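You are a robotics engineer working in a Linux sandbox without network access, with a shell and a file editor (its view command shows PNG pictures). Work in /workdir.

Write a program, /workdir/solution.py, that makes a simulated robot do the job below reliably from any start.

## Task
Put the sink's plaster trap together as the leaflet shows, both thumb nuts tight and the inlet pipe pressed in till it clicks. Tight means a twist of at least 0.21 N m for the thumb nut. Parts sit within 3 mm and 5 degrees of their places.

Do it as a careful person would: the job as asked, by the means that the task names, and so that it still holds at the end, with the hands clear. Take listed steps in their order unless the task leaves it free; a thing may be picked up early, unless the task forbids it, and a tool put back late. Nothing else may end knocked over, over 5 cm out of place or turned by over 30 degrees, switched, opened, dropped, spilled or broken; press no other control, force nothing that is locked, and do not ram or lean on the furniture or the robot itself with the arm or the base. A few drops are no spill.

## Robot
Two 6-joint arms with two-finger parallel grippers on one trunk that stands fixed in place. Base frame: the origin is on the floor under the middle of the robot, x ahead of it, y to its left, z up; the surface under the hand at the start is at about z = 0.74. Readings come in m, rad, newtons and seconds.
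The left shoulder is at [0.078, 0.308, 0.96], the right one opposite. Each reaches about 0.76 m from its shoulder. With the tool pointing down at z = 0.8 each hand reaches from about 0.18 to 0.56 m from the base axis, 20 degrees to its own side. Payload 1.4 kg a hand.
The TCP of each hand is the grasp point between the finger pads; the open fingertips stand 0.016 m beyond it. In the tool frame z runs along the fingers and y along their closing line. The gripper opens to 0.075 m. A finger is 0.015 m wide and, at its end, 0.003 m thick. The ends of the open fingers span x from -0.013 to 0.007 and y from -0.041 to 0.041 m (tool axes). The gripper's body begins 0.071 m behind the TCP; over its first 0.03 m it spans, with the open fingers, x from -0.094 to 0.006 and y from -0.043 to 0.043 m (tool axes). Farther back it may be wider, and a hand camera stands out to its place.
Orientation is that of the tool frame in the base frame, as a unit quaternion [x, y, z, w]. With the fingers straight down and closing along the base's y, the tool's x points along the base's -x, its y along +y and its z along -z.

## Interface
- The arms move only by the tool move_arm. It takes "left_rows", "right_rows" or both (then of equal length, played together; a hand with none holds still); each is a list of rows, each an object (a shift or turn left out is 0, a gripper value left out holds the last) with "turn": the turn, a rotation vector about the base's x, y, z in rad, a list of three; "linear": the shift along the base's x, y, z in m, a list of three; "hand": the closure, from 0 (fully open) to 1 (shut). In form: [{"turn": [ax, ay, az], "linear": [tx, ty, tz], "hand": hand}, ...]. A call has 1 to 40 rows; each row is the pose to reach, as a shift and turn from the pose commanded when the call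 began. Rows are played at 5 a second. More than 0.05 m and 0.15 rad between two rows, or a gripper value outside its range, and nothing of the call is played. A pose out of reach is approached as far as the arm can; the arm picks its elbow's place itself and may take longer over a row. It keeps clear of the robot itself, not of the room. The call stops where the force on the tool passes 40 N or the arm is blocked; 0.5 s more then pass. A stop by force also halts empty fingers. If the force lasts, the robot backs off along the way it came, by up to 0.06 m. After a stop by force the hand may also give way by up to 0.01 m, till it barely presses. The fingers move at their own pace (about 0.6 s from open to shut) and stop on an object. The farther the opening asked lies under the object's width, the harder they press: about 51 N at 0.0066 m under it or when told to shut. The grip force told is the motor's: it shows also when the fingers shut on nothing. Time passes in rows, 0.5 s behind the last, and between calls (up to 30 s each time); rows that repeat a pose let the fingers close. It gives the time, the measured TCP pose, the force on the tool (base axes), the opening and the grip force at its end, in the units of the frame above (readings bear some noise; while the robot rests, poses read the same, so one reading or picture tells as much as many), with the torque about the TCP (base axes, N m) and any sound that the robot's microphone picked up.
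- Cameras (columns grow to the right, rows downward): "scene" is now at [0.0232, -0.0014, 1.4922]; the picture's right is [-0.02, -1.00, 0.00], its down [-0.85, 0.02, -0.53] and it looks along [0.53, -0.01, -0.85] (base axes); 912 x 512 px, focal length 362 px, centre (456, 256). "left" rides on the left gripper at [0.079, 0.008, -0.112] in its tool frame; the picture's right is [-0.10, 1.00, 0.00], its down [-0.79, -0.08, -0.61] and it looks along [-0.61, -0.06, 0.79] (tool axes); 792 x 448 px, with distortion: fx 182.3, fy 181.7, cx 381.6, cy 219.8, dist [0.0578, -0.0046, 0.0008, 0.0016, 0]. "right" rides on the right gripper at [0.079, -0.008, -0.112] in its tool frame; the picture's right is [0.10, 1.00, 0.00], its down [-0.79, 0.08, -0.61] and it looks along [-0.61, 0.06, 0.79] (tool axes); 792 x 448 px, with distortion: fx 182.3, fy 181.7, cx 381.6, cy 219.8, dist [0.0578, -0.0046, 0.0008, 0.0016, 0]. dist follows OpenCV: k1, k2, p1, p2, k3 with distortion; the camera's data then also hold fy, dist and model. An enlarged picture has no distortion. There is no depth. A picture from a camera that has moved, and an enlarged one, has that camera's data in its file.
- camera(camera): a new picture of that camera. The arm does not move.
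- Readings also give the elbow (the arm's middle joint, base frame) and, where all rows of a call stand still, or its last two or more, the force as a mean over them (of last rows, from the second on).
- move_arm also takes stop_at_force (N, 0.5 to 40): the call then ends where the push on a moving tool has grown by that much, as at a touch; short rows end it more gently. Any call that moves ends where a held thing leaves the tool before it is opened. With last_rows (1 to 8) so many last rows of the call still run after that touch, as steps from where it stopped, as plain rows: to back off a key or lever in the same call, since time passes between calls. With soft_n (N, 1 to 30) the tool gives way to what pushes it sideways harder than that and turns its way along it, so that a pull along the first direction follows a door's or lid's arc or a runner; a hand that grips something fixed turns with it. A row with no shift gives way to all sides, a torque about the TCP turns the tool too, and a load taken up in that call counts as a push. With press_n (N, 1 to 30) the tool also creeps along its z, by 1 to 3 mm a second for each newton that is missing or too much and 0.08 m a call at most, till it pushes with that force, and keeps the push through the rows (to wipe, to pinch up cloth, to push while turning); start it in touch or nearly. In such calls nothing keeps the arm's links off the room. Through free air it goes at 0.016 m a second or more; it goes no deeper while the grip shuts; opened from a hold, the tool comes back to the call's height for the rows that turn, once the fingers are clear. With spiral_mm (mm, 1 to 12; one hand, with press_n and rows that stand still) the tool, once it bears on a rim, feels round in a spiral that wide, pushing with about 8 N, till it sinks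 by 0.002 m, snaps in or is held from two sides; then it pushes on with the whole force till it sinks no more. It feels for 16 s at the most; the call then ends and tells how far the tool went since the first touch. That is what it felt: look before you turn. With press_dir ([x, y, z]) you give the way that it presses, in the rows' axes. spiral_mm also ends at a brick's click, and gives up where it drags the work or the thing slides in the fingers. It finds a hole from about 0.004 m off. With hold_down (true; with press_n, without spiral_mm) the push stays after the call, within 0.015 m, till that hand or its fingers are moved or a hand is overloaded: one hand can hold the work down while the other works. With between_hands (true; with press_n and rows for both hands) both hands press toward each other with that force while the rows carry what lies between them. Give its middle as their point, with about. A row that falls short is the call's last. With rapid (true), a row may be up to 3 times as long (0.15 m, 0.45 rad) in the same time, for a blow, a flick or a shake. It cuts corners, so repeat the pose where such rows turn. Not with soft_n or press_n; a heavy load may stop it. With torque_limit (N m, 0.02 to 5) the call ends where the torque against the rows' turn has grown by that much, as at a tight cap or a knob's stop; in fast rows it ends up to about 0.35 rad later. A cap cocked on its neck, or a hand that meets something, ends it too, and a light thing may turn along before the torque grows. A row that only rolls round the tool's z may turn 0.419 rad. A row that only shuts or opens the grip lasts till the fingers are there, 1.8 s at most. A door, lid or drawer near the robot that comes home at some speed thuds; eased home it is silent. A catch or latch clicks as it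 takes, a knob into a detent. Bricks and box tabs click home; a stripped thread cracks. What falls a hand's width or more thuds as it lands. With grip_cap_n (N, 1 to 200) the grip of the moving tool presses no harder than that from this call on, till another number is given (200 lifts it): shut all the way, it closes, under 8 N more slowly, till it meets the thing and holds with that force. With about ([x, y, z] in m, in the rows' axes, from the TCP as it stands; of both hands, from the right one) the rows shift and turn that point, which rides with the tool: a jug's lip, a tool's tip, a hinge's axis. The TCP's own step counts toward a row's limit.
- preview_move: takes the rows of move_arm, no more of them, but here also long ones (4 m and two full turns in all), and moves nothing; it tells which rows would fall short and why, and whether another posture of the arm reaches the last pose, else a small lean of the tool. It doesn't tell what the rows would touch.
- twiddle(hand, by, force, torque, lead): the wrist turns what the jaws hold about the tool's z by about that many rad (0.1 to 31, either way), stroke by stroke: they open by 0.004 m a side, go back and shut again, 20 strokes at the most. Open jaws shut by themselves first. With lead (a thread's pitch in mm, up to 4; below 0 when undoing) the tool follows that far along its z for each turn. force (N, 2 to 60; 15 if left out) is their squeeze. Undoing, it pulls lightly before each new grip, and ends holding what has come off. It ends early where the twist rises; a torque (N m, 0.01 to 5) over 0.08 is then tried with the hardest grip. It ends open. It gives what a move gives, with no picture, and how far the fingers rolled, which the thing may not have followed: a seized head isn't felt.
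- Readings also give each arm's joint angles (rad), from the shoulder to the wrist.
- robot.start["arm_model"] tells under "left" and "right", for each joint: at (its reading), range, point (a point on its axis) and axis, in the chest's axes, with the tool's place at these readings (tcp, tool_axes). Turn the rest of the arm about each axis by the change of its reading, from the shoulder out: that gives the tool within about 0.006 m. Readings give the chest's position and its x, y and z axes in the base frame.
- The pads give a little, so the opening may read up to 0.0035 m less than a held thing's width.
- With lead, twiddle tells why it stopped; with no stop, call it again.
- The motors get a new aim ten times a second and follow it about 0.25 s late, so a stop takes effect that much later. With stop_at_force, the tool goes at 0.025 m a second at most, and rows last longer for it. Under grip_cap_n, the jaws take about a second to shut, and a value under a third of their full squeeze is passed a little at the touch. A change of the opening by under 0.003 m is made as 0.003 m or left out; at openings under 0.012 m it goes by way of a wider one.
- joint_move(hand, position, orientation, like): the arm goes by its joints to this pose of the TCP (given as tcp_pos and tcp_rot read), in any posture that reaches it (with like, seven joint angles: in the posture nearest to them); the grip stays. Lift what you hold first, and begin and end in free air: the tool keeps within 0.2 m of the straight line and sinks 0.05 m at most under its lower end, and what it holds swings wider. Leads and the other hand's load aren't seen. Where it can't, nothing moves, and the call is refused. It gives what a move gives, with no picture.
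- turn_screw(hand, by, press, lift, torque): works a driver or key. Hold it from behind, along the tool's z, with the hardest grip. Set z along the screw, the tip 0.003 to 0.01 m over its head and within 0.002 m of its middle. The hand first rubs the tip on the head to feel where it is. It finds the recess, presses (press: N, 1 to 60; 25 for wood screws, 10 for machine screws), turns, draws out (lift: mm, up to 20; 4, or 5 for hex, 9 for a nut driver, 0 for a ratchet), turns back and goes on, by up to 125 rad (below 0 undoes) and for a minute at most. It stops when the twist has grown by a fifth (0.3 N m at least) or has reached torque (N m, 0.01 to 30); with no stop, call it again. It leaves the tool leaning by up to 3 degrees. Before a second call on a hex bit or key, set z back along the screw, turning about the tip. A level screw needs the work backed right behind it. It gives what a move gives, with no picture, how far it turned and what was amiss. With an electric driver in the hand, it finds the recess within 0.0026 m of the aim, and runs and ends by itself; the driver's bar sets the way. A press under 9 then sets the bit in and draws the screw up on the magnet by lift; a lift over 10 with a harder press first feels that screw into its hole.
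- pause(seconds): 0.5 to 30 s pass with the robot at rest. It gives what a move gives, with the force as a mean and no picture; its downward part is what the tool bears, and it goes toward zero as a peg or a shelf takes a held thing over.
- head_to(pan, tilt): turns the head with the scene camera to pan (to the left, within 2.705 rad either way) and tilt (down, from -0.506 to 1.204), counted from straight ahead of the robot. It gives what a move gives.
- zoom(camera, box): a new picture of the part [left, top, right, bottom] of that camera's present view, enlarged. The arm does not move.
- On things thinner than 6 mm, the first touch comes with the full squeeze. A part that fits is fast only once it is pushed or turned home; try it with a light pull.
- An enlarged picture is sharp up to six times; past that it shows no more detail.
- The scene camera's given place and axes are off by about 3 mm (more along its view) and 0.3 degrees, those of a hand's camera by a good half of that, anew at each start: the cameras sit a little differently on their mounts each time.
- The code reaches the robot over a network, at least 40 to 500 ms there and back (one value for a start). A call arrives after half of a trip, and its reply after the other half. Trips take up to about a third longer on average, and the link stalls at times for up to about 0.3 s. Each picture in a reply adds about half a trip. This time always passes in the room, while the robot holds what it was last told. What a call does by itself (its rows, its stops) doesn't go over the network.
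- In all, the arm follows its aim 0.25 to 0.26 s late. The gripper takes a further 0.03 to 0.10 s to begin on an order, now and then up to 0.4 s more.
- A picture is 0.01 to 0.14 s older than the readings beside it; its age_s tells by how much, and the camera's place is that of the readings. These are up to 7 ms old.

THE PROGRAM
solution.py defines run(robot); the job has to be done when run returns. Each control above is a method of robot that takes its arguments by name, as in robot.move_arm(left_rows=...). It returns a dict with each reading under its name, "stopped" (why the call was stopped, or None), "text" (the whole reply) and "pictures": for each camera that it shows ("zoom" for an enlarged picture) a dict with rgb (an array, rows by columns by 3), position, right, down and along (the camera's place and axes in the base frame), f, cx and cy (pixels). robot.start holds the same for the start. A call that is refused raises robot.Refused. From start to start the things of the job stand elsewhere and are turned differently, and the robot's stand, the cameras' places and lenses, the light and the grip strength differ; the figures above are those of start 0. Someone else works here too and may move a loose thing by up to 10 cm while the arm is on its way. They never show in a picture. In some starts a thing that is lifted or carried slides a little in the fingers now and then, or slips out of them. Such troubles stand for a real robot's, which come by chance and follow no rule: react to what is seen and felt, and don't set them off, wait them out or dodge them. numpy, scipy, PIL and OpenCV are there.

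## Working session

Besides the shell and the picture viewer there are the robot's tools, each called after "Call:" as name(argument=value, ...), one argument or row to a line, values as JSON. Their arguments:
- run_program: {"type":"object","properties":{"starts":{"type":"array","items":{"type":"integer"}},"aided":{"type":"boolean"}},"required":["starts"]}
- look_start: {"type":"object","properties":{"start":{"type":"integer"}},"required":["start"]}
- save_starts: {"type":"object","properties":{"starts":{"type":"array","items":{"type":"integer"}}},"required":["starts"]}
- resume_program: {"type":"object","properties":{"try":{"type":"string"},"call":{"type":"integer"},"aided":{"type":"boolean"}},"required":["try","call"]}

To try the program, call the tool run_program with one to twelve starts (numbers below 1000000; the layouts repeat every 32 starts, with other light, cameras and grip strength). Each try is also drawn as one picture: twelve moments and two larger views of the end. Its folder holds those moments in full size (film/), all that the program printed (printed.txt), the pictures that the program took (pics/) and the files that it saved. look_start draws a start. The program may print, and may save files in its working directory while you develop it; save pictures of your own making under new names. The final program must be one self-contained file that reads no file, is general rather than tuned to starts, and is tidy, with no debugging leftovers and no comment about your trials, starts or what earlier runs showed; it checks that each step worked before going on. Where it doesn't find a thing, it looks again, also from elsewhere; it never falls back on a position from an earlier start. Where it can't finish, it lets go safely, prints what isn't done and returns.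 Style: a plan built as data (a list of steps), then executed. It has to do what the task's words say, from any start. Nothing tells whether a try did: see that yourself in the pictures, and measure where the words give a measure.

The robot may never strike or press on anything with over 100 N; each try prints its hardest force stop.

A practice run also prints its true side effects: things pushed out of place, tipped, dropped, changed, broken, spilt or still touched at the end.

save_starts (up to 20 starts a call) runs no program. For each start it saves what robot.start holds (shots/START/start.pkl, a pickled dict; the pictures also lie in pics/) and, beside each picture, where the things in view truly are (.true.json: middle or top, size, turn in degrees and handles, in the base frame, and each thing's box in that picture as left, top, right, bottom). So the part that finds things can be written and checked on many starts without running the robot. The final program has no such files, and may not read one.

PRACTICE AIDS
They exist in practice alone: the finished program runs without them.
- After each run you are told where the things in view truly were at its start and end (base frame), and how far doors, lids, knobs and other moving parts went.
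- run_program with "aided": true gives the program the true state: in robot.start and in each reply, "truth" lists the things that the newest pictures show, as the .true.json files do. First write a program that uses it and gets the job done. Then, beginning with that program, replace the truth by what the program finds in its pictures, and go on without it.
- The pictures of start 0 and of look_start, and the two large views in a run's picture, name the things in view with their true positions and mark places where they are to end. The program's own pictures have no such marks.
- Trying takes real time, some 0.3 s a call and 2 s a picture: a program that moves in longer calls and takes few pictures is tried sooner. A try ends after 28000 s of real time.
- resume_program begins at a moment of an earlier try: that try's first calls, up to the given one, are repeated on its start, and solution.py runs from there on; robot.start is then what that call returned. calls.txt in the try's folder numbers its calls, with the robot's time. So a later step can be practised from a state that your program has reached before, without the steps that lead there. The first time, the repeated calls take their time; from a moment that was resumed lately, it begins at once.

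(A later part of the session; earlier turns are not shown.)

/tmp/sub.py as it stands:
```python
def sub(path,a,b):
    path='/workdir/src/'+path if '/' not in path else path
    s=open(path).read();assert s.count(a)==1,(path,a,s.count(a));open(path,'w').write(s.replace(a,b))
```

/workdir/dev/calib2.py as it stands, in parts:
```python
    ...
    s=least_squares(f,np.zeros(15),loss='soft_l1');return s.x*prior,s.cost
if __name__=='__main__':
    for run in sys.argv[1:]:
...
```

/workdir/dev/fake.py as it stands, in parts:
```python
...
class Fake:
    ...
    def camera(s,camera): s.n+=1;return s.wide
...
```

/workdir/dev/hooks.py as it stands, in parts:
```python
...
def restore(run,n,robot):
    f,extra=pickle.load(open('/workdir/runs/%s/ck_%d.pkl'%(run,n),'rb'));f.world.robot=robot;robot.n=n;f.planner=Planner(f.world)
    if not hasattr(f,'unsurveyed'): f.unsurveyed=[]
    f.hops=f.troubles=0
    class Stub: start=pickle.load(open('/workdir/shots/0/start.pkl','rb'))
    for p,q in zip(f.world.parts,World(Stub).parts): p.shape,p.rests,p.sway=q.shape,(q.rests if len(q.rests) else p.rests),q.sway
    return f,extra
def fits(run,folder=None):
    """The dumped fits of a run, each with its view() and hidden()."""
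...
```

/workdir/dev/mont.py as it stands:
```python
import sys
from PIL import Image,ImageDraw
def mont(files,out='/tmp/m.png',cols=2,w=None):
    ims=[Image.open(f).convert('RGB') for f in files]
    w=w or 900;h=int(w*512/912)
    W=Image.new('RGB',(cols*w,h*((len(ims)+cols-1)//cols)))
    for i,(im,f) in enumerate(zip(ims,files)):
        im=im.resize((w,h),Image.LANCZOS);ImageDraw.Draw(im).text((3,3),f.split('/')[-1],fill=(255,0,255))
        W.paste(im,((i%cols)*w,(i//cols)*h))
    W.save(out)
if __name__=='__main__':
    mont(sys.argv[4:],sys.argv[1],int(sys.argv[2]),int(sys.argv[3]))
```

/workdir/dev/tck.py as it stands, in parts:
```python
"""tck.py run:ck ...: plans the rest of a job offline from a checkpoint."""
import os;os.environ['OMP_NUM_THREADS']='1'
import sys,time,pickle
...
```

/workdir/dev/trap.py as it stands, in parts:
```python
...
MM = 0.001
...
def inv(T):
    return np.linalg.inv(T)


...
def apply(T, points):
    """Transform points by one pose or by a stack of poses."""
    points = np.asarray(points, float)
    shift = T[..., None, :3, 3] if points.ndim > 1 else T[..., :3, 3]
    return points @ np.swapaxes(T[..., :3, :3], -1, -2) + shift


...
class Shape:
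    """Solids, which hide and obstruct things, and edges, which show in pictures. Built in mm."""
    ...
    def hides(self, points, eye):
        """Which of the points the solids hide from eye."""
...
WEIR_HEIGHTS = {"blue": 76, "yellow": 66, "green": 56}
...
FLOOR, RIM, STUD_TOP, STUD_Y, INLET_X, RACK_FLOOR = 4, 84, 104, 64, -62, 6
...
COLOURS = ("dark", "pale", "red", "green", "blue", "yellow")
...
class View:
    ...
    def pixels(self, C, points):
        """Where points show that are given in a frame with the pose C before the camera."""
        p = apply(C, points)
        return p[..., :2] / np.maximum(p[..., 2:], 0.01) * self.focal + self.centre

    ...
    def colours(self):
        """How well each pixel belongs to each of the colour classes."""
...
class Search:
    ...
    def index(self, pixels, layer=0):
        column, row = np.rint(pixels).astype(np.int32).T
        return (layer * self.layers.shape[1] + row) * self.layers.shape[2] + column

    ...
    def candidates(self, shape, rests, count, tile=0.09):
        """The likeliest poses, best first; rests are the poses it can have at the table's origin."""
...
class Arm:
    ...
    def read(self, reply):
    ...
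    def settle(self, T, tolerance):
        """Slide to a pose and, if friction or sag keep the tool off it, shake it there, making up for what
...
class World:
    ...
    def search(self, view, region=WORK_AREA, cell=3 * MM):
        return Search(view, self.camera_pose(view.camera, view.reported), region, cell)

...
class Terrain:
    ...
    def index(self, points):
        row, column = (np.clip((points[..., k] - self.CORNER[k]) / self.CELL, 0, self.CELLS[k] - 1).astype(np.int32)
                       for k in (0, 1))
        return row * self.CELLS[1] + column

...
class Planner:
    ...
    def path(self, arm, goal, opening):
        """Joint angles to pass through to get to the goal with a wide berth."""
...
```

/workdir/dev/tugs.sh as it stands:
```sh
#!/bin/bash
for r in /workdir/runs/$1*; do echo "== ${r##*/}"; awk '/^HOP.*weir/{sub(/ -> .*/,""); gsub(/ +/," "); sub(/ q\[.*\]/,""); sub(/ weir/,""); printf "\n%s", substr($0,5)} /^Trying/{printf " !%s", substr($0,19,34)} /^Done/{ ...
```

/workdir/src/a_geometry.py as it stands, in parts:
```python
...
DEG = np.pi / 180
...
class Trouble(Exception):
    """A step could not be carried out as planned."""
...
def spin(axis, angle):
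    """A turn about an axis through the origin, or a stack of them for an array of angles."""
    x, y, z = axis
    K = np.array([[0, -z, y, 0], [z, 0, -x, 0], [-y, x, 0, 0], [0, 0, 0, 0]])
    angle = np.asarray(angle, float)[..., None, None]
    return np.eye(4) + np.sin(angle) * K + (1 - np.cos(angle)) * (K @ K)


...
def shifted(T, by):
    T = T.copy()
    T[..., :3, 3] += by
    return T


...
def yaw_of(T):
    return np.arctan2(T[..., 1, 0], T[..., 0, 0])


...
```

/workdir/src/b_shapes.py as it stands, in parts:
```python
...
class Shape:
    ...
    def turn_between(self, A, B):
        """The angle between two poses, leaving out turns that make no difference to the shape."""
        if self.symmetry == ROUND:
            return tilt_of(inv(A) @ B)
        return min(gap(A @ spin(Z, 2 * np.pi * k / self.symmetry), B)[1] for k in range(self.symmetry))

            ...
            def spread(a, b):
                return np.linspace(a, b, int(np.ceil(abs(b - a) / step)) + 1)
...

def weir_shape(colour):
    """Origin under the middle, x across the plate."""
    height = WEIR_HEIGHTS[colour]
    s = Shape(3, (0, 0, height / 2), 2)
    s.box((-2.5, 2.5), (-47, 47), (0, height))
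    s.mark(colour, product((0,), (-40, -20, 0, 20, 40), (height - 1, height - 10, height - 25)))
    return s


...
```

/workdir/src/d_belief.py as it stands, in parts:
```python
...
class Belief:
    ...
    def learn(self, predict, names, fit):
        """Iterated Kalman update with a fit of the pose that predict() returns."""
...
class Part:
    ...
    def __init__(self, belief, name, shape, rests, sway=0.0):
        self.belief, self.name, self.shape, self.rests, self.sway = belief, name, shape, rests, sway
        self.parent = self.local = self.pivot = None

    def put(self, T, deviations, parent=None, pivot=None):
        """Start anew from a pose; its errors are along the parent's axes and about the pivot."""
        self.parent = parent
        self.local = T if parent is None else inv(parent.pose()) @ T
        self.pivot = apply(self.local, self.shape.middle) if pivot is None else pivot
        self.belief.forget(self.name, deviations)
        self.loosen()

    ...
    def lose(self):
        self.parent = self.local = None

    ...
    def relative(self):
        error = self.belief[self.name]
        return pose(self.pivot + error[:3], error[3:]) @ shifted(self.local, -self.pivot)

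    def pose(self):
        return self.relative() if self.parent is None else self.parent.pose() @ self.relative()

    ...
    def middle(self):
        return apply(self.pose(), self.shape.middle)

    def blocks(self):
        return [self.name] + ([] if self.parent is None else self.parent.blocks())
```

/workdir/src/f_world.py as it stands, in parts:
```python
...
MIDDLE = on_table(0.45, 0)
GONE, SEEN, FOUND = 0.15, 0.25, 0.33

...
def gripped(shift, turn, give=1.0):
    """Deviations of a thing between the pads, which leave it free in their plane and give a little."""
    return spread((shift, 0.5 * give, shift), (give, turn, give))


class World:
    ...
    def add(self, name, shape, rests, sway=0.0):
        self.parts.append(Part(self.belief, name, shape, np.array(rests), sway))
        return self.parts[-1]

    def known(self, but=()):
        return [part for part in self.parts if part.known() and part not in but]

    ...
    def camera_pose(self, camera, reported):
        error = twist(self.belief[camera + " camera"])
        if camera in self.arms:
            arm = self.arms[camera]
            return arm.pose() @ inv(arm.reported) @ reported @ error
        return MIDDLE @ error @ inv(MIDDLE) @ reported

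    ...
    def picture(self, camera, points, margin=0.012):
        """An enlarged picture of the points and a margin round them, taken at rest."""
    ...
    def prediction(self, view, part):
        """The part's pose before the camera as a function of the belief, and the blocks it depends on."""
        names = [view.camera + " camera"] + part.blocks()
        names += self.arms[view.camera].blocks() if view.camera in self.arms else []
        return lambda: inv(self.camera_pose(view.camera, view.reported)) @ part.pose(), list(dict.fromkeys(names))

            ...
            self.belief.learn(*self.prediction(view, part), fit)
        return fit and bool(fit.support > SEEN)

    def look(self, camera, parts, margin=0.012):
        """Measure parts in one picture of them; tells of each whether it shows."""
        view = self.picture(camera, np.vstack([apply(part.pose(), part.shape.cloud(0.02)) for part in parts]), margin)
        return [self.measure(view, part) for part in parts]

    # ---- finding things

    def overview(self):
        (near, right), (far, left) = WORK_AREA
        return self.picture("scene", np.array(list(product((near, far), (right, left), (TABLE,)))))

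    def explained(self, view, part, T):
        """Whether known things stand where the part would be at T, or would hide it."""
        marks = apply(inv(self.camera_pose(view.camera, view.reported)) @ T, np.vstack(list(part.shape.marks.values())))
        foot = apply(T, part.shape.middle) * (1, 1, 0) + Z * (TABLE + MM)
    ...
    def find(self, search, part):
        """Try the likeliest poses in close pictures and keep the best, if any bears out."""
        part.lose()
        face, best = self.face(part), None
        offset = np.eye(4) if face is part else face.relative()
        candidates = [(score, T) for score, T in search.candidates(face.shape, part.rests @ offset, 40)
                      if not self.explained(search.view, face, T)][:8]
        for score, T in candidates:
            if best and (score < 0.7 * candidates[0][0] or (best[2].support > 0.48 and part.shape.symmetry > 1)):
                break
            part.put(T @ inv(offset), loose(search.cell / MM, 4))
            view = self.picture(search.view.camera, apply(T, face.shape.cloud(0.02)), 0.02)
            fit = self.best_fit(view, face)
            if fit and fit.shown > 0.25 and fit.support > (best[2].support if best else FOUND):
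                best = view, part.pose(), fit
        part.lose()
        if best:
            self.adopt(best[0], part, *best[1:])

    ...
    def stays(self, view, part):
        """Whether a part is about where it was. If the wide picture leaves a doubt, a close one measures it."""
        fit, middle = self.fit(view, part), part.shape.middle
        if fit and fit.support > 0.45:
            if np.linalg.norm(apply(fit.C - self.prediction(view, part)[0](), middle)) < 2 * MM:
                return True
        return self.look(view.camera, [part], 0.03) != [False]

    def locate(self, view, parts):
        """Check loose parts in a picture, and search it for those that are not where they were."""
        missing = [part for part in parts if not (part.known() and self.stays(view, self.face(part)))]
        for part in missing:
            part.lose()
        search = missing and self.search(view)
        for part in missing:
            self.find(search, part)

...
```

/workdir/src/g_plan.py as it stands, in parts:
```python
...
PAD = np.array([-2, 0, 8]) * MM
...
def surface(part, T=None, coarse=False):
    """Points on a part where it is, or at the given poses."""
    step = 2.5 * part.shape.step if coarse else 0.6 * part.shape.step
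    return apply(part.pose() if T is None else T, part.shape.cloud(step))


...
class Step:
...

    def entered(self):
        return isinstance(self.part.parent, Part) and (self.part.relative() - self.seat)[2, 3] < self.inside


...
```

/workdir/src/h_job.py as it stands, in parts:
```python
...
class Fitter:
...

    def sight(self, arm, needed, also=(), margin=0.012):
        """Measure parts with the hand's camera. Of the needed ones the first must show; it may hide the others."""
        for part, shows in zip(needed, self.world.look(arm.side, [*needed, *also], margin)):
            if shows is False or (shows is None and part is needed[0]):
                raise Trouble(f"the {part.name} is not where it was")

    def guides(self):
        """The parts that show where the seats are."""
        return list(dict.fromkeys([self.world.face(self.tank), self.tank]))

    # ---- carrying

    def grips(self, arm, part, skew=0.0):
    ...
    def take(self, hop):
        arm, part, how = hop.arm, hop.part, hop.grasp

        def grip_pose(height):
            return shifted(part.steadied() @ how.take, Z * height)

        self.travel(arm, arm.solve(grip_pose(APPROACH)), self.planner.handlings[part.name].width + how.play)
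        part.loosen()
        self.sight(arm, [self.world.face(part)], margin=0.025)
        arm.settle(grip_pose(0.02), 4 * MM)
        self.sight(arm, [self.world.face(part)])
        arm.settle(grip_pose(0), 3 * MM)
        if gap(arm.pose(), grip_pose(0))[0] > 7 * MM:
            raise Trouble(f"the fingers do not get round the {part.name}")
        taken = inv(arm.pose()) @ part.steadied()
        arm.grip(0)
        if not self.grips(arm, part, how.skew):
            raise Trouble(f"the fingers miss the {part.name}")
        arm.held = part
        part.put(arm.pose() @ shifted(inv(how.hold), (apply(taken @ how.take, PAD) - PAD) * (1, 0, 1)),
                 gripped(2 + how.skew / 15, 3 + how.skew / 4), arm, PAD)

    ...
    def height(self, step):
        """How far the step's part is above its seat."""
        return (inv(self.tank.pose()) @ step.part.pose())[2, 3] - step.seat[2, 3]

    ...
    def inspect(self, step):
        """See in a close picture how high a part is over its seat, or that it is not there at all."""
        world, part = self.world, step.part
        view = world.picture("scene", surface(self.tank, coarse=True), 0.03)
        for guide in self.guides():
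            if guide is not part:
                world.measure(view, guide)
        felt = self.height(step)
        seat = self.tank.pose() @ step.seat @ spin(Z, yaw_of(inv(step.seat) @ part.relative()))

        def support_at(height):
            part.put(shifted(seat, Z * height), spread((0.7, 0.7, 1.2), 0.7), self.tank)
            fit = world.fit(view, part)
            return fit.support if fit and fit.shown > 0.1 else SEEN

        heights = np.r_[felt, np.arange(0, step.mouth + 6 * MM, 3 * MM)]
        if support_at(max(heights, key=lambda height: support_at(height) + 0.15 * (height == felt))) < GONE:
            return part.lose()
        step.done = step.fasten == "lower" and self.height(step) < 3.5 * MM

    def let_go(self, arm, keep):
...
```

View /tmp/m.png

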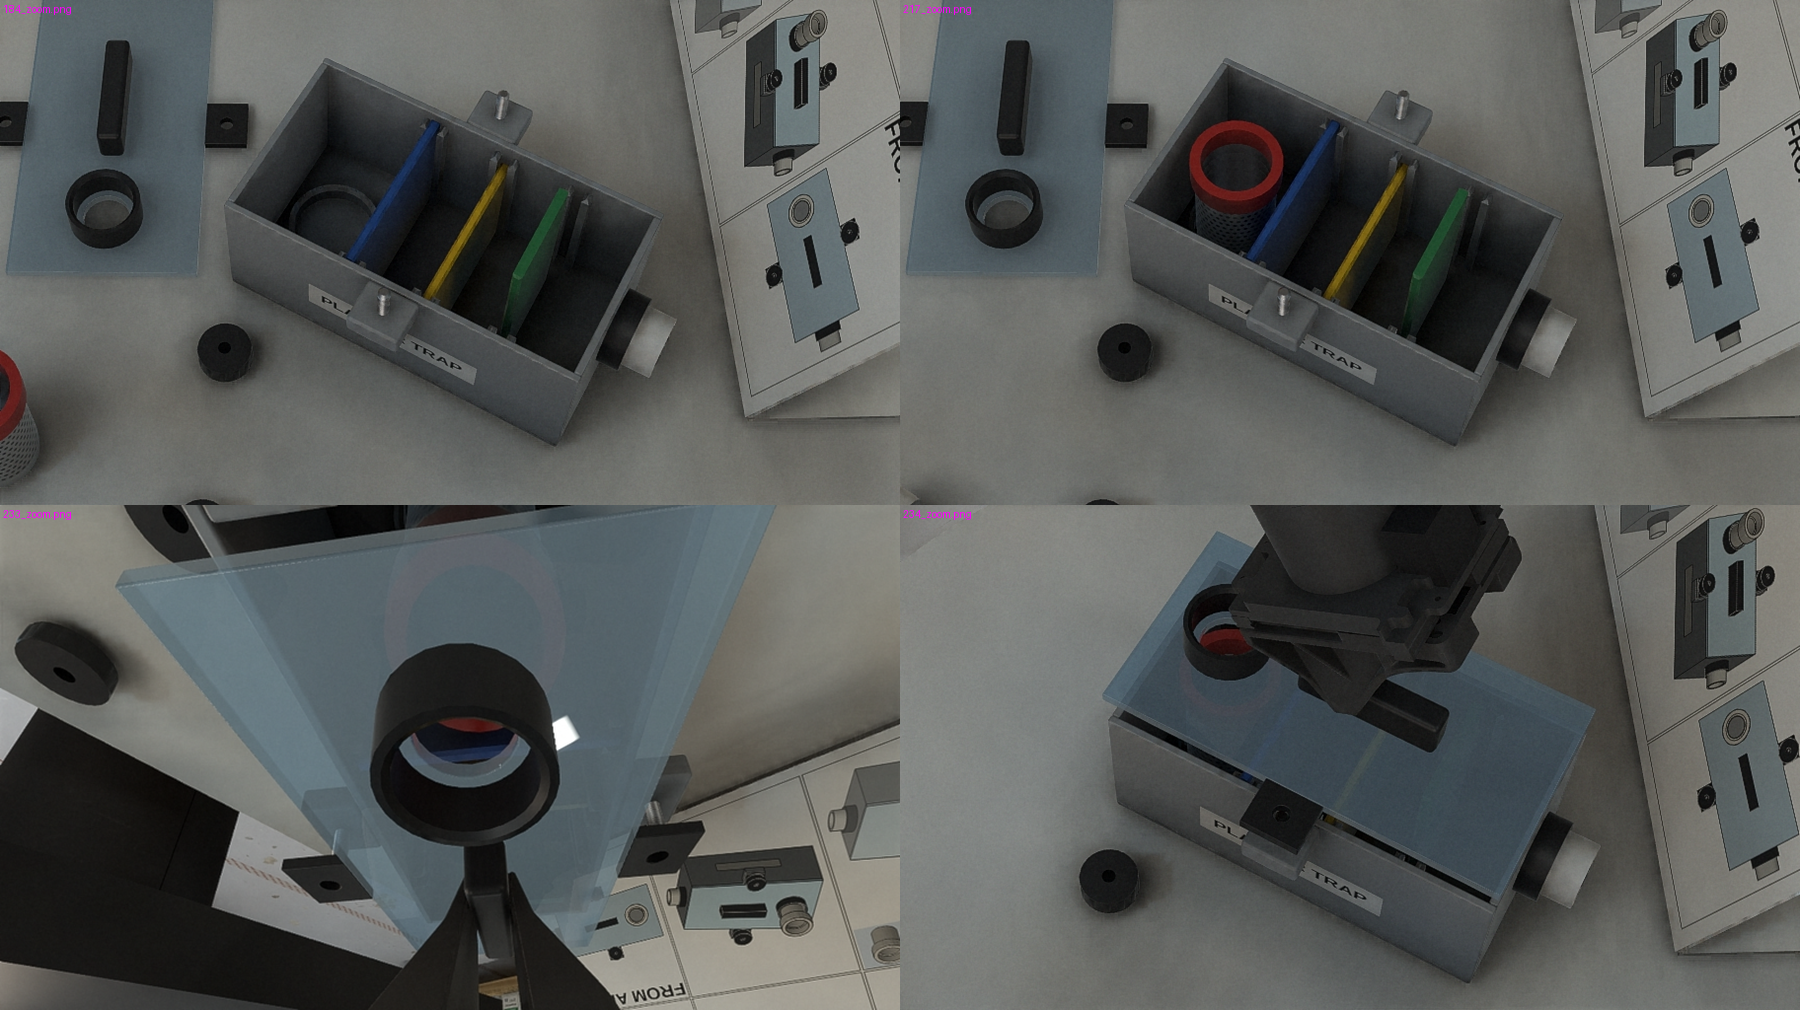

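```bash
cd /workdir/dev; cat > insp.py <<'EOF'
"""insp.py runs...: colour measures of the last fit of each inspection"""
import os;os.environ['OMP_NUM_THREADS']='1'
import sys,re,glob
from trap import *
import hooks
def go(path):
    run=path.split('/')[-1];lines=open(path+'/log.txt').read().split('\n');want=[]
    for a,b in zip(lines,lines[1:]):
        m=re.match(r'\s*off (.*) (\S+) (True|False)',b);k=re.search(r'#(\d+) scene',a)
        if m and k: want.append((int(k.group(1)),m.group(1),m.group(2),m.group(3)))
    F=hooks.fits(run);out=[]
    for n,name,h,done in want:
        d=[d for d in F if d['n']==n and d['part']==name]
        if not d: continue
        d=d[-1];s='%s h%s%s s%.2f'%(name[:3],h,'' if done=='True' else '!',d['support'])
        if 'weir' in name:
            v=d['view']();C=d['C'];colour=name.split()[0]
            tank=[T for x,T in d['solids'] if x=='tank'][0]
            row,col=np.nonzero(v.colours()[COLOURS.index(colour)]>.7)
            rays=np.c_[(np.c_[col,row]-v.centre)/v.focal,np.ones(len(row))]
            eye=tank[:3,3];dirs=rays@tank[:3,:3].T
            hit=eye+dirs*((RIM*MM-eye[2])/dirs[:,2:]);inside=(np.abs(hit[:,:2])<(.093,.05)).all(1)
            box=Shape();box.box((-4,4),(-49,49),(-2,WEIR_HEIGHTS[colour]+2))
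            on=box.hides(apply(inv(C),rays[inside]*2),inv(C)[:3,3])
            pts=np.array(list(product([0],np.linspace(-.045,.045,31),[WEIR_HEIGHTS[colour]*MM])))
            px=np.rint(v.pixels(C,pts)[~d['hidden'](apply(C,pts))]).astype(int)
            cov=v.colours()[COLOURS.index(colour)][px[:,1],px[:,0]].mean() if len(px) else -1
            s+=' n%d stray%.2f top%.2f/%d'%(len(on),1-on.mean() if len(on) else -1,cov,len(px))
        out.append(s)
    return run[-2:]+': '+' | '.join(out)
if __name__=='__main__':
    from multiprocessing import Pool
    for l in Pool(2).imap(go,[p for a in sys.argv[1:] for p in sorted(glob.glob('/workdir/runs/'+a+'*'))]): print(l,flush=True)
EOF
python3 insp.py 043 042 2>&1 | tail -30
```

```text
16: gre h0.0 s0.69 n2260 stray0.00 top0.68/27 | blu h0.0 s0.72 n8731 stray0.00 top0.73/31 | yel h-0.0 s0.81 n3564 stray0.00 top0.51/28 | bas h0.0 s0.74 | lid h-0.0 s0.58
17: blu h0.0 s0.64 n3787 stray0.00 top0.97/31 | yel h0.0 s0.68 n1954 stray0.00 top1.00/28 | gre h-0.0 s0.58 n1850 stray0.02 top1.00/26 | bas h-0.0 s0.75 | lid h0.0 s0.58
18: gre h0.0 s0.36 n1738 stray0.00 top0.98/28 | blu h-0.0 s0.73 n4975 stray0.00 top0.99/31 | yel h0.0 s0.81 n2024 stray0.00 top0.96/29 | bas h0.0 s0.73 | lid h0.0 s0.60
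19: gre h0.0 s0.61 n2046 stray0.00 top1.00/28 | blu h0.0 s0.77 n7792 stray0.00 top1.00/31 | yel h0.0 s0.80 n3865 stray0.00 top0.97/29 | bas h-0.0 s0.73 | lid h1.9 s0.58
20: gre h-0.0 s0.63 n2449 stray0.00 top0.97/28 | blu h0.0 s0.79 n7314 stray0.00 top1.00/30 | yel h0.0 s0.80 n2728 stray0.00 top0.98/30 | bas h-0.0 s0.70 | lid h-0.0 s0.59
21: gre h0.0 s0.35 n1565 stray0.00 top0.78/28 | blu h0.0 s0.68 n4598 stray0.00 top0.94/31 | yel h0.0 s0.79 n1379 stray0.00 top0.68/29 | bas h0.0 s0.72 | lid h-0.0 s0.61
22: gre h-0.0 s0.33 n1721 stray0.00 top0.98/27 | blu h0.0 s0.70 n4800 stray0.00 top1.00/31 | yel h0.0 s0.78 n1946 stray0.00 top0.99/29 | bas h-0.0 s0.69 | lid h0.0 s0.61
23: gre h0.0 s0.64 n1860 stray0.00 top0.98/28 | blu h0.0 s0.78 n6979 stray0.00 top1.00/31 | yel h0.0 s0.81 n3794 stray0.00 top0.96/30 | bas h0.0 s0.73 | lid h0.0 s0.58
24: gre h0.0 s0.75 n2380 stray0.00 top1.00/28 | yel h0.0 s0.76 n2527 stray0.00 top0.97/30 | blu h0.0 s0.63 n4224 stray0.00 top1.00/31 | bas h0.0 s0.68 | lid h0.0 s0.63
25: gre h0.0 s0.48 n1828 stray0.00 top0.98/27 | blu h0.0 s0.62 n2473 stray0.00 top1.00/31 | yel h0.0 s0.81 n1967 stray0.00 top0.97/30 | bas h0.0 s0.71 | lid h-0.0 s0.63
26: gre h0.0 s0.43 n1694 stray0.00 top1.00/28 | blu h-0.0 s0.75 n5374 stray0.00 top1.00/31 | yel h0.0 s0.79 n1973 stray0.00 top0.95/30 | bas h0.0 s0.74 | lid h1.4 s0.59
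27: yel h0.0 s0.79 n1772 stray0.00 top0.97/30 | blu h0.0 s0.69 n3019 stray0.00 top1.00/31 | gre h0.0 s0.23 n1888 stray0.97 top0.00/27 | bas h0.0 s0.71
07: yel h0.0 s0.82 n7962 stray0.00 top1.00/28 | blu h0.0 s0.79 n7797 stray0.00 top1.00/31
30: yel h0.0 s0.82 n6637 stray0.00 top0.96/29 | blu h0.0 s0.79 n9131 stray0.00 top1.00/31 | gre h-0.0 s0.80 n3993 stray0.00 top1.00/27
34: yel h0.0 s0.76 n5670 stray0.00 top0.91/31 | blu h-0.0 s0.79 n6467 stray0.00 top1.00/31 | gre h0.0 s0.73 n2270 stray0.00 top0.97/28
39: blu h18.0! s0.58 n0 stray-1.00 top0.00/31 | blu h18.3! s0.16 n0 stray-1.00 top0.00/31 | blu h18.3! s0.17 n0 stray-1.00 top0.00/31 | blu h18.8! s0.18 n0 stray-1.00 top0.00/31 | blu h18.4! s0.16 n0 stray-1.00 top0.00/31 | blu hFalse! s0.15 n0 stray-1.00 top0.00/31 | yel h6.0! s0.74 n12719 stray1.00 top0.00/31 | yel h6.7! s0.74 n12718 stray1.00 top0.00/31 | yel h3.0 s0.74 n12722 stray1.00 top0.00/31
43: yel h0.0 s0.83 n6923 stray0.00 top0.95/29 | blu h-0.0 s0.80 n8770 stray0.00 top1.00/31 | gre h-0.0 s0.71 n4760 stray0.00 top1.00/28
98: yel h0.0 s0.79 n2515 stray0.00 top0.97/30 | blu h-0.0 s0.72 n4290 stray0.00 top1.00/31
```

```bash
cd /workdir/runs; python3 - <<'EOF'
import glob,re,numpy as np,collections
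D=collections.defaultdict(list)
for p in glob.glob('0[34]*_start*/log.txt'):
    best={};
    for l in open(p):
        if l.startswith(('WITHDRAW','CHECK')): break
        m=re.search(r'#(\d+) scene (.*): sup (\S+) shown (\S+) d \[(.*)\] r (\S+)',l)
        if m:
            s=float(m.group(3));n=m.group(2)
            if s>best.get(n,(0,))[0]: best[n]=(s,np.linalg.norm([float(x) for x in m.group(5).split()]),p[:12])
    for n,v in best.items(): D[n].append(v)
for n,v in D.items():
    v.sort();print(n,len(v),'low',[(a,round(b),c) for a,b,c in v[:4]],'med %.2f'%v[len(v)//2][0],'d max',sorted(round(b) for a,b,c in v)[-4:])
EOF
```

```text
tank 89 low [(0.51, 2, '037_start139'), (0.51, 2, '042_start139'), (0.52, 3, '038_start98/'), (0.53, 2, '037_start98/')] med 0.60 d max [9, 9, 9, 13]
blue weir 89 low [(0.51, 3, '032_start8/l'), (0.52, 3, '043_start17/'), (0.53, 3, '034_start40/'), (0.54, 1, '038_start98/')] med 0.57 d max [5, 5, 6, 22]
yellow weir 89 low [(0.49, 4, '035_start39/'), (0.5, 3, '032_start8/l'), (0.53, 3, '043_start25/'), (0.54, 2, '032_start7/l')] med 0.74 d max [4, 4, 4, 42]
green weir 89 low [(0.44, 1, '043_start19/'), (0.45, 1, '034_start44/'), (0.46, 0, '043_start17/'), (0.46, 1, '035_start46/')] med 0.84 d max [4, 5, 6, 15]
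rack 89 low [(0.22, 6, '042_start139'), (0.43, 1, '032_start5/l'), (0.45, 1, '043_start24/'), (0.45, 2, '032_start0/l')] med 0.60 d max [3, 3, 4, 6]
leaflet 89 low [(0.38, 7, '030_start2/l'), (0.39, 11, '030_start6/l'), (0.4, 1, '033_start2/l'), (0.41, 3, '034_start40/')] med 0.49 d max [23, 23, 23, 28]
lid 89 low [(0.55, 1, '042_start139'), (0.55, 1, '037_start139'), (0.55, 2, '035_start43/'), (0.55, 2, '037_start43/')] med 0.60 d max [3, 3, 3, 3]
basket 89 low [(0.48, 1, '030_start6/l'), (0.5, 1, '037_start107'), (0.5, 1, '038_start107'), (0.5, 2, '042_start107')] med 0.55 d max [4, 5, 6, 6]
first nut 89 low [(0.66, 2, '037_start139'), (0.68, 1, '041_start102'), (0.68, 1, '038_start102'), (0.69, 1, '039_start102')] med 0.75 d max [2, 3, 3, 3]
second nut 89 low [(0.24, 2, '032_start5/l'), (0.66, 1, '041_start98/'), (0.66, 1, '042_start98/'), (0.67, 1, '037_start98/')] med 0.76 d max [3, 3, 3, 4]
pipe 89 low [(0.39, 2, '032_start3/l'), (0.49, 3, '032_start13/'), (0.49, 21, '034_start35/'), (0.5, 2, '030_start6/l')] med 0.65 d max [3, 3, 4, 21]
```

```bash
cd /workdir/dev; cp -r ../src src_bak_0545; cat sub.py; python3 - <<'EOF'
from sub import sub
# ---- finding
sub('d_belief.py','''        self.parent = self.local = self.pivot = None

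''','''        self.parent = self.local = self.pivot = None
        self.missed_at = []

''')
sub('d_belief.py','''    def blocks(self):
        return [self.name] + (''','''    def misses(self):
        """How often a hand's camera has looked for it in vain where it is now thought to be."""
        return sum(np.linalg.norm(place - self.middle()) < 0.03 for place in self.missed_at)

    def blocks(self):
        return [self.name] + (''')
sub('f_world.py','''        """Try the likeliest poses in close pictures and keep the best, if any bears out."""
        part.lose()
        face, best = self.face(part), None
''','''        """Try the likeliest poses in close pictures and keep the best, if any bears out. It counts against
        a fit that it floats off the table, or that the part was missed there before."""
        part.lose()
        face, best, best_merit = self.face(part), None, -np.inf
''')
sub('f_world.py','''            if best and (score < 0.7 * candidates[0][0] or (best[2].support > 0.48 and part.shape.symmetry > 1)):
                break
''','''            if (best_merit > FOUND and score < 0.7 * candidates[0][0]) or (best_merit > SURE and part.shape.symmetry > 1):
                break
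''')
sub('f_world.py','''            if fit and fit.shown > 0.25 and fit.support > (best[2].support if best else FOUND):
                best = view, part.pose(), fit
''','''            if fit and fit.shown > 0.25 and fit.support > FOUND:
                floats = abs(apply(self.camera_pose(view.camera, view.reported) @ fit.C - T, face.shape.middle)[2])
                merit = fit.support - 12 * max(floats - 3 * MM, 0) - 0.1 * face.misses()
                if merit > best_merit:
                    best, best_merit = (view, part.pose(), fit), merit
''')
sub('f_world.py','GONE, SEEN, FOUND = 0.15, 0.25, 0.33','GONE, SEEN, FOUND, SURE = 0.15, 0.25, 0.33, 0.55')
sub('f_world.py','''        missing = [part for part in parts if not (part.known() and self.stays(view, self.face(part)))]
''','''        missing = [part for part in parts
                   if not part.known() or self.face(part).misses() or not self.stays(view, self.face(part))]
''')
# ---- other poses
sub('f_world.py','''    # ---- finding things
''','''    def best_of(self, view, part, poses, deviations, parent, pivot=None, favour=0.0):
        """Put a part at the one of some poses that a picture bears out best, and return the fit there."""
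        def fit_at(T):
            part.put(T, deviations, parent, pivot)
            fit = self.fit(view, part)
            return fit if fit and fit.shown > 0.1 else None

        supports = [fit.support if fit else SEEN for fit in map(fit_at, poses)]
        return fit_at(poses[np.argmax(np.add(supports, favour))])

    def find_in_hand(self, arm):
        """Look for a held part that may have swung far round between the pads."""
        part, swings = arm.held, np.arange(-90, 91, 15) * DEG
        view, before = self.picture(arm.side, surface(part, coarse=True), 0.04), part.pose()
        poses = arm.pose() @ pose(PAD) @ spin(Y, swings) @ pose(-PAD) @ part.relative()
        fit = self.best_of(view, part, poses, gripped(4, 8), arm, PAD)
        if fit and fit.support > FOUND:
            self.belief.learn(*self.prediction(view, part), fit)
        else:
            part.put(before, gripped(6, 10), arm, PAD)

    def shows_in_tank(self, view, weir, fit):
        """Whether a weir, as fitted, covers what shows of its colour through the tank's mouth."""
        (colour,), camera = weir.shape.marks, self.camera_pose(view.camera, view.reported)
        mouth = apply(inv(camera) @ self.tank.pose(), np.array(list(product(range(-93, 94), range(-50, 51), [RIM]))) * MM)
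        pixels = view.pixels(np.eye(4), mouth)[None].astype(np.float32)
        coloured = mouth[cv2.remap(view.colours()[COLOURS.index(colour)], pixels, None, cv2.INTER_LINEAR)[0] > 0.7]
        covered = weir_shape(colour, margin=2).hides(apply(inv(fit.C), 2 * coloured), inv(fit.C)[:3, 3])
        return covered.sum() > max(0.85 * len(coloured), 50)

    # ---- finding things
''')
sub('b_shapes.py','''def weir_shape(colour):''','''def weir_shape(colour, margin=0):''')
sub('b_shapes.py','''    s.box((-2.5, 2.5), (-47, 47), (0, height))''','''    s.box((-2.5 - margin, 2.5 + margin), (-47 - margin, 47 + margin), (-margin, height + margin))''')
# ---- job
sub('h_job.py','''        for part, shows in zip(needed, self.world.look(arm.side, [*needed, *also], margin)):
            if shows is False or (shows is None and part is needed[0]):
                raise Trouble(f"the {part.name} is not where it was")
''','''        for part, shows in zip(needed, self.world.look(arm.side, [*needed, *also], margin)):
            if shows is None and part is needed[0] and not may_hide:
                raise Trouble(f"the {part.name} is out of sight")
            if shows is False and part is arm.held:
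                self.world.find_in_hand(arm)
                raise Trouble(f"the {part.name} has moved in the fingers")
            if shows is False:
                part.missed_at.append(part.middle())
                raise Trouble(f"the {part.name} is not where it was")
''')
sub('h_job.py','''    def sight(self, arm, needed, also=(), margin=0.012):
        """Measure parts with the hand's camera. Of the needed ones the first must show; it may hide the others."""''','''    def sight(self, arm, needed, also=(), margin=0.012, may_hide=False):
        """Measure parts with the hand's camera. Of the needed ones the first may hide the others."""''')
sub('h_job.py','''        self.sight(arm, [self.world.face(part)])
        arm.settle(grip_pose(0), 3 * MM)''','''        self.sight(arm, [self.world.face(part)], may_hide=True)
        arm.settle(grip_pose(0), 3 * MM)''')
sub('h_job.py','''        felt = self.height(step)
        seat = self.tank.pose() @ step.seat @ spin(Z, yaw_of(inv(step.seat) @ part.relative()))

        def support_at(height):
            part.put(shifted(seat, Z * height), spread((0.7, 0.7, 1.2), 0.7), self.tank)
            fit = world.fit(view, part)
            return fit.support if fit and fit.shown > 0.1 else SEEN

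        heights = np.r_[felt, np.arange(0, step.mouth + 6 * MM, 3 * MM)]
        if support_at(max(heights, key=lambda height: support_at(height) + 0.15 * (height == felt))) < GONE:
            return part.lose()
        step.done = step.fasten == "lower" and self.height(step) < 3.5 * MM
''','''        seat = self.tank.pose() @ step.seat @ spin(Z, step.turn())
        heights = np.r_[self.height(step), np.arange(0, step.mouth + 6 * MM, 3 * MM)]
        fit = world.best_of(view, part, shifted(seat, heights[:, None] * Z), spread((0.7, 0.7, 1.2), 0.7), self.tank,
                            favour=0.15 * (heights == heights[0]))
        if fit and part in world.weirs and not world.shows_in_tank(view, part, fit):
            beside = [seat @ pose((x, 0, z)) @ spin(Y, lean * DEG) for x, z, lean
                      in product(np.arange(-20, 21, 10) * MM, (0, 0.025, 0.05), (-12, 0, 12))]
            fit = world.best_of(view, part, beside, spread((4, 1, 8), (2, 5, 5)), self.tank)
            if not (fit and world.shows_in_tank(view, part, fit)):
                return part.lose()
            part.put(world.camera_pose("scene", view.reported) @ fit.C, spread(2, 2), self.tank)
        elif fit and fit.support < GONE:
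            return part.lose()
        step.done = step.fasten == "lower" and step.entered() and self.height(step) < 3.5 * MM
''')
sub('g_plan.py','''    def entered(self):
        return isinstance(self.part.parent, Part) and (self.part.relative() - self.seat)[2, 3] < self.inside
''','''    def turn(self):
        """The turn about z, one that makes no difference to the part, with which it is nearest to its seat."""
        each = 2 * np.pi / self.part.shape.symmetry
        return round(yaw_of(self.part.relative()) / each) * each

    def entered(self):
        """Whether the part is well in its guides."""
        if not isinstance(self.part.parent, Part):
            return False
        off = inv(self.seat @ spin(Z, self.turn())) @ self.part.relative()
        askew = self.part.shape.turn_between(np.eye(4), off)
        return off[2, 3] < self.inside and np.linalg.norm(off[:2, 3]) < 4 * MM and askew < 4 * DEG
''')
EOF
grep -n "ROUND *=" ../src/*.py; grep -n "def spin" -A8 ../src/a_geometry.py;  grep -n "def shifted" -A8 ../src/a_geometry.py; grep -n "def apply" -A8 ../src/a_geometry.py;grep -n "def yaw_of" -A8 ../src/a_geometry.py; grep -n "entered" ../src/*.py
```

```text
def sub(path,a,b):
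    path='/workdir/src/'+path if '/' not in path else path
    s=open(path).read();assert s.count(a)==1,(path,a,s.count(a));open(path,'w').write(s.replace(a,b))
../src/b_shapes.py:3:ROUND = 24
39:def spin(axis, angle):
40-    """A turn about an axis through the origin, or a stack of them for an array of angles."""
41-    x, y, z = axis
42-    K = np.array([[0, -z, y, 0], [z, 0, -x, 0], [-y, x, 0, 0], [0, 0, 0, 0]])
43-    angle = np.asarray(angle, float)[..., None, None]
44-    return np.eye(4) + np.sin(angle) * K + (1 - np.cos(angle)) * (K @ K)
45-
46-
47-def from_axes(x, y, z, origin):
74:def shifted(T, by):
75-    T = T.copy()
76-    T[..., :3, 3] += by
77-    return T
78-
79-
80-def gap(A, B):
81-    """Distance and angle between two poses."""
82-    x = untwist(inv(A) @ B)
67:def apply(T, points):
68-    """Transform points by one pose or by a stack of poses."""
69-    points = np.asarray(points, float)
70-    shift = T[..., None, :3, 3] if points.ndim > 1 else T[..., :3, 3]
71-    return points @ np.swapaxes(T[..., :3, :3], -1, -2) + shift
72-
73-
74-def shifted(T, by):
75-    T = T.copy()
93:def yaw_of(T):
94-    return np.arctan2(T[..., 1, 0], T[..., 0, 0])
95-
96-
97-def tilt_of(T):
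98-    return np.arccos(np.clip(T[..., 2, 2], -1, 1))
99-
100-
101-def on_table(x, y, yaw=0.0):
../src/g_plan.py:178:    def entered(self):
../src/g_plan.py:309:        if handling.stands and not step.entered() and (not chains or (take.min(2) + seat.min(2)).min() > HOP_COST):
../src/h_job.py:325:        entered = step and step.entered()
../src/h_job.py:332:            if not entered:
../src/h_job.py:337:        if entered:
../src/h_job.py:363:        step.done = step.fasten == "lower" and step.entered() and self.height(step) < 3.5 * MM
```

```bash
cd /workdir/dev; python3 - <<'EOF'
from sub import sub
sub('h_job.py','''        fit = world.best_of(view, part, shifted(seat, heights[:, None] * Z), spread((0.7, 0.7, 1.2), 0.7), self.tank,
                            favour=0.15 * (heights == heights[0]))
''','''        fit = world.best_of(view, part, [shifted(seat, Z * height) for height in heights],
                            spread((0.7, 0.7, 1.2), 0.7), self.tank, favour=0.15 * (heights == heights[0]))
''')
sub('h_job.py','''            if shows is None and part is needed[0] and not may_hide:
                raise Trouble(f"the {part.name} is out of sight")
            if shows is False and part is arm.held:
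                self.world.find_in_hand(arm)
                raise Trouble(f"the {part.name} has moved in the fingers")
            if shows is False:
                part.missed_at.append(part.middle())
                raise Trouble(f"the {part.name} is not where it was")
''','''            if shows:
                part.missed_at.clear()
            elif shows is False and part is arm.held:
                self.world.find_in_hand(arm)
                raise Trouble(f"the {part.name} has moved in the fingers")
            elif shows is False:
                part.missed_at.append(part.middle())
                raise Trouble(f"the {part.name} is not where it was")
            elif part is needed[0] and not may_hide:
                raise Trouble(f"the {part.name} is out of sight")
''')
EOF
python3 lg.py 043_start18 525 | grep -vE 'anchor' | cut -c1-190 | head -90
```

```text
== 043_start18
ck 527  HOP right pipe take(311.5 -282.6 798.8 y60.0 t20.0) spare 43 -> seat (411.3 -0.1 829.8 y47.1 t0.2) spare 89
go #538 r at [408.8 -5.3 929.8] err [-0.5 -0.9 -2.8] F [2.7 1.6 0.1] w 40.8 in tank (-59.6 0.4 130.3 y164.8 t0.8)
slide #540 r at [408. -2.7 908.6] err [-0.9 0.1 -1.8] F [1.1 1.1 0.6] w 40.8 in tank (-62.1 -1.1 109.3 y164.9 t0.1)
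shake #543 r at [407.8 -2.1 903.9] err [0.1 -0.2 14.6] F [-3.5 -3.6 2.7] w 40.8 in tank (-63.2 0.6 104.6 y165.1 t1.2)
slide #545 r at [407.4 -1.2 914. ] err [-0.3 0.8 3.6] F [-3.1 -4. -1. ] w 40.8 in tank (-63.5 -0.3 114.6 y165.2 t0.9)
shake #548 r at [407.1 -0.6 904.5] err [-0.6 1.1 15.2] F [0.9 0.4 6.8] w 40.8 in tank (-64.0 -0.8 105.2 y165.1 t1.2)
slide #550 r at [408. -0.8 916.7] err [0.2 0.9 6.3] F [-0.7 -1.2 0. ] w 40.8 in tank (-63.9 -0.1 117.4 y165.1 t0.9)
shake #551 r at [406.4 -1.8 910. ] err [-1.4 -0. -0.4] F [0. -0.2 -0.8] w 40.8 in tank (-61.3 -1.4 110.5 y165.2 t0.2)
shake #554 r at [409.1 -0. 904.4] err [1. 2.5 15.1] F [1.4 0.7 6.5] w 40.8 in tank (-66.2 0.0 105.2 y165.0 t1.5)
slide #556 r at [406.8 -1.3 913.7] err [-1.3 1.2 3.4] F [0.3 0. 1.4] w 40.8 in tank (-63.0 -1.6 114.5 y165.0 t0.6)
shake #559 r at [407.6 0.4 904. ] err [-0. 1.9 14.9] F [1.4 -0.8 6. ] w 40.8 in tank (-65.6 -0.8 105.0 y165.1 t1.7)
TROUBLE enter the pipe does not go in
Trying again: the pipe does not go in.
ck 562  HOP right pipe take(197.8 -466.7 1041.1 y-51.1 t10.4) spare 140 -> seat (410.3 1.6 829.7 y47.4 t0.3) spare 88
go #564 r at [406.5 -2.2 930.7] err [-1.2 -0.4 -2.5] F [5.4 4.9 0.7] w 40.8 in tank (-60.6 -1.5 131.4 y165.0 t0.8)
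slide #566 r at [406.7 -0.9 907.9] err [-1.6 0.6 -3.1] F [-2.1 -2.1 0. ] w 40.8 in tank (-62.2 -1.8 108.0 y165.1 t0.3)
shake #569 r at [407.9 -0.2 904.4] err [0.2 1.6 14.7] F [0.4 -0.5 4.5] w 40.8 in tank (-64.7 -0.4 104.7 y165.0 t1.1)
slide #571 r at [408.2 -0. 915.6] err [0.5 1.9 4.8] F [3. 2.8 1.6] w 40.8 in tank (-65.0 -0.3 115.9 y164.9 t1.0)
shake #574 r at [409.2 0.8 904. ] err [0.3 1.9 14.1] F [-2.7 -1.9 3.5] w 40.8 in tank (-65.3 -0.1 104.2 y164.9 t1.4)
slide #576 r at [409.2 -0.4 915.5] err [0.4 0.7 4.7] F [1. 1.9 2.2] w 40.8 in tank (-63.7 0.1 115.7 y164.9 t0.8)
shake #579 r at [407.6 0.4 903.9] err [-0.8 2.8 14.8] F [-1.6 -1.1 5.9] w 40.8 in tank (-65.6 -1.6 104.9 y165.2 t1.4)
slide #581 r at [408.6 0.3 916.7] err [0.3 2.8 6.5] F [0.6 0. 1.8] w 40.8 in tank (-65.8 -0.6 117.6 y165.1 t1.2)
shake #582 r at [407.8 -0.8 908.6] err [-0.5 1.6 -1.6] F [1.2 1.6 0. ] w 40.8 in tank (-63.3 -1.2 109.4 y164.9 t0.1)
shake #585 r at [409.3 0.6 903.9] err [1.2 2.5 14.7] F [2.3 2. 7. ] w 40.8 in tank (-66.5 0.3 104.9 y164.8 t1.5)
TROUBLE enter the pipe does not go in
Trying again: the pipe does not go in.
ck 595  HOP right pipe take(312.0 -278.3 800.2 y-105.0 t20.0) spare 40 -> seat (410.4 1.7 829.6 y-72.6 t0.3) spare 89
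go #606 r at [412.9 1.8 935.7] err [2. 1.5 1.5] F [1.8 1. 1.5] w 39.8 in tank (-64.0 0.7 134.9 y44.7 t0.6)
slide #608 r at [410.1 0.9 913.1] err [-0.7 -0.4 1.2] F [4. 1.3 0.9] w 39.8 in tank (-61.9 -1.1 112.2 y44.7 t0.4)
shake #611 r at [410.1 0.5 903.5] err [-0.7 -1. 11.5] F [-1.2 -2.4 4.3] w 39.8 in tank (-61.9 -1.0 101.6 y44.9 t1.0)
slide #613 r at [411.1 1.6 913.9] err [0.1 0.3 1. ] F [-1.7 -1.7 -0.9] w 39.8 in tank (-62.8 -0.2 112.1 y45.1 t0.5)
shake #616 r at [409.8 1.5 891. ] err [-0.2 0. 0.6] F [1.1 0.6 0.8] w 39.8 in tank (-62.3 -0.5 90.6 y44.9 t0.2)
bear #617 r at [409.6 0.2 889.3] err [-0.5 -1.1 -0.8] F [-0.1 0.3 5.6] w 39.8 in tank (-60.6 0.1 88.9 y44.9 t0.4)
bear #618 r at [409.5 -0.8 886.9] err [-0.6 -2.1 -1.4] F [2.4 1. 14.8] w 39.8 in tank (-59.5 0.5 86.6 y44.9 t0.5)
bear #619 r at [408.6 -1.8 884.3] err [-1.6 -3.1 -1.6] F [2.1 0.5 19.3] w 39.8 sound snap in tank (-57.8 -0.2 84.0 y44.8 t0.8)
bear #620 r at [409.7 0.2 889.3] err [1.2 1.9 5. ] F [-1.5 -0.6 0.5] w 39.8 in tank (-61.1 -0.6 89.0 y44.3 t0.6)
ck 623  Done: press the inlet pipe in.
FINAL #624
```

```bash
cd /workdir/dev; Q=../runs/043_start18; python3 lg.py 043_start18 535 548 -v | grep '\. #' | cut -c1-100;python3 lg.py 043_start18 603 615 -v | grep '\. #' | cut -c1-100; python3 mont.py /tmp/m.png 2 900 $Q/ov/o0546.jpg $Q/ov/o0547.jpg $Q/ov/o0614.jpg $Q/ov/o0615.jpg; sed -n '/^def lid_shape/,/^def nut_shape/p' ../src/b_shapes.py
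```

```text
 . #537 right pipe: sup 0.65 shown 0.86 d [-0.5 -1.1 0.8] r 0.9
 . #539 right pipe: sup 0.71 shown 0.85 d [0. 0.5 0.3] r 0.1
 . #539 right lid: sup 0.61 shown 0.53 d [0.4 2.6 0.1] r 0.5
 . #541 right pipe: sup 0.75 shown 0.85 d [0.4 0.1 0.1] r 0.1
 . #541 right lid: sup 0.65 shown 0.52 d [-0.8 1. -0.4] r 0.2
 . #541 right tank: sup 0.59 shown 0.04 d [-0.4 -0.3 -0.6] r 0.5
 . #542 scene pipe: sup 0.69 shown 0.50 d [-0.7 1.2 0.2] r 0.1
 . #542 scene lid: sup 0.55 shown 0.74 d [0.1 0. -0.4] r 0.2
 . #542 scene tank: sup 0.67 shown 0.25 d [-0.3 -0.2 -0.3] r 0.1
 . #546 right pipe: sup 0.75 shown 0.86 d [0. -0.3 -0.2] r 0.2
 . #546 right lid: sup 0.66 shown 0.53 d [0.2 -0. -0.5] r 0.1
 . #546 right tank: none
 . #547 scene pipe: sup 0.70 shown 0.49 d [-0.1 -0. 0.1] r 0.1
 . #547 scene lid: sup 0.56 shown 0.74 d [0.3 0.1 -0.3] r 0.2
 . #547 scene tank: sup 0.69 shown 0.25 d [-0. -0.1 -0.2] r 0.1
 . #605 right pipe: sup 0.66 shown 0.91 d [-0.2 -1.1 0.7] r 0.4
 . #607 right pipe: sup 0.61 shown 0.91 d [-0.3 0.4 0.1] r 0.2
 . #607 right lid: sup 0.57 shown 0.50 d [-0.5 1.9 0.1] r 0.2
 . #609 right pipe: sup 0.62 shown 0.88 d [-0.7 -0.5 -0.9] r 0.4
 . #609 right lid: sup 0.57 shown 0.46 d [-0.4 0.6 0. ] r 0.2
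 . #609 right tank: sup 0.50 shown 0.08 d [-0.2 -0.2 0.1] r 0.3
 . #610 scene pipe: sup 0.61 shown 0.66 d [-0.7 -0.3 -1. ] r 0.1
 . #610 scene lid: sup 0.55 shown 0.79 d [0.3 0.2 -0.1] r 0.1
 . #610 scene tank: sup 0.68 shown 0.25 d [0.2 0.2 -0.1] r 0.1
 . #614 right pipe: sup 0.59 shown 0.88 d [0.1 0.4 1.1] r 2.1
 . #614 right lid: sup 0.58 shown 0.45 d [0. 0.8 -0.3] r 0.1
 . #614 right tank: sup 0.52 shown 0.07 d [0. -0.2 0.3] r 0.3
 . #615 scene pipe: sup 0.66 shown 0.61 d [0.6 0. 0.3] r 1.6
 . #615 scene lid: sup 0.56 shown 0.79 d [0.3 0.4 -0.1] r 0.1
 . #615 scene tank: sup 0.67 shown 0.25 d [0.1 0.4 -0.1] r 0.1
def lid_shape():
    """Origin under the middle, with the axes of the tank that it closes."""
    s = Shape(4, (0, 0, 8))
    s.box((-97, 97), (-52, 52), (0, LID_THICKNESS))
    for side in (-1, 1):
        s.box((-14, 14), (side * 52, side * 76), (0, LID_THICKNESS))
        s.circle((0, side * STUD_Y, LID_THICKNESS), 2, 3.8)
    s.box((-23, 43), (-6.2, 6.2), (LID_THICKNESS, 25.7))
    s.tube((INLET_X, 0, LID_THICKNESS), 2, COLLAR_TOP - LID_THICKNESS, 20.4, 16.5, mouths=(0, 1))
    s.mark("dark", [(x, 0, 16) for x in (-15, 0, 15, 35)] + ring_of(18.5, 14, 4, INLET_X)
           + list(product((-8, 8), (-66, 66), (LID_THICKNESS,))))
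    s.mark("pale", product((-80, -35, 35, 80), (-40, 40), (LID_THICKNESS,)))
    return s


def nut_shape():
```

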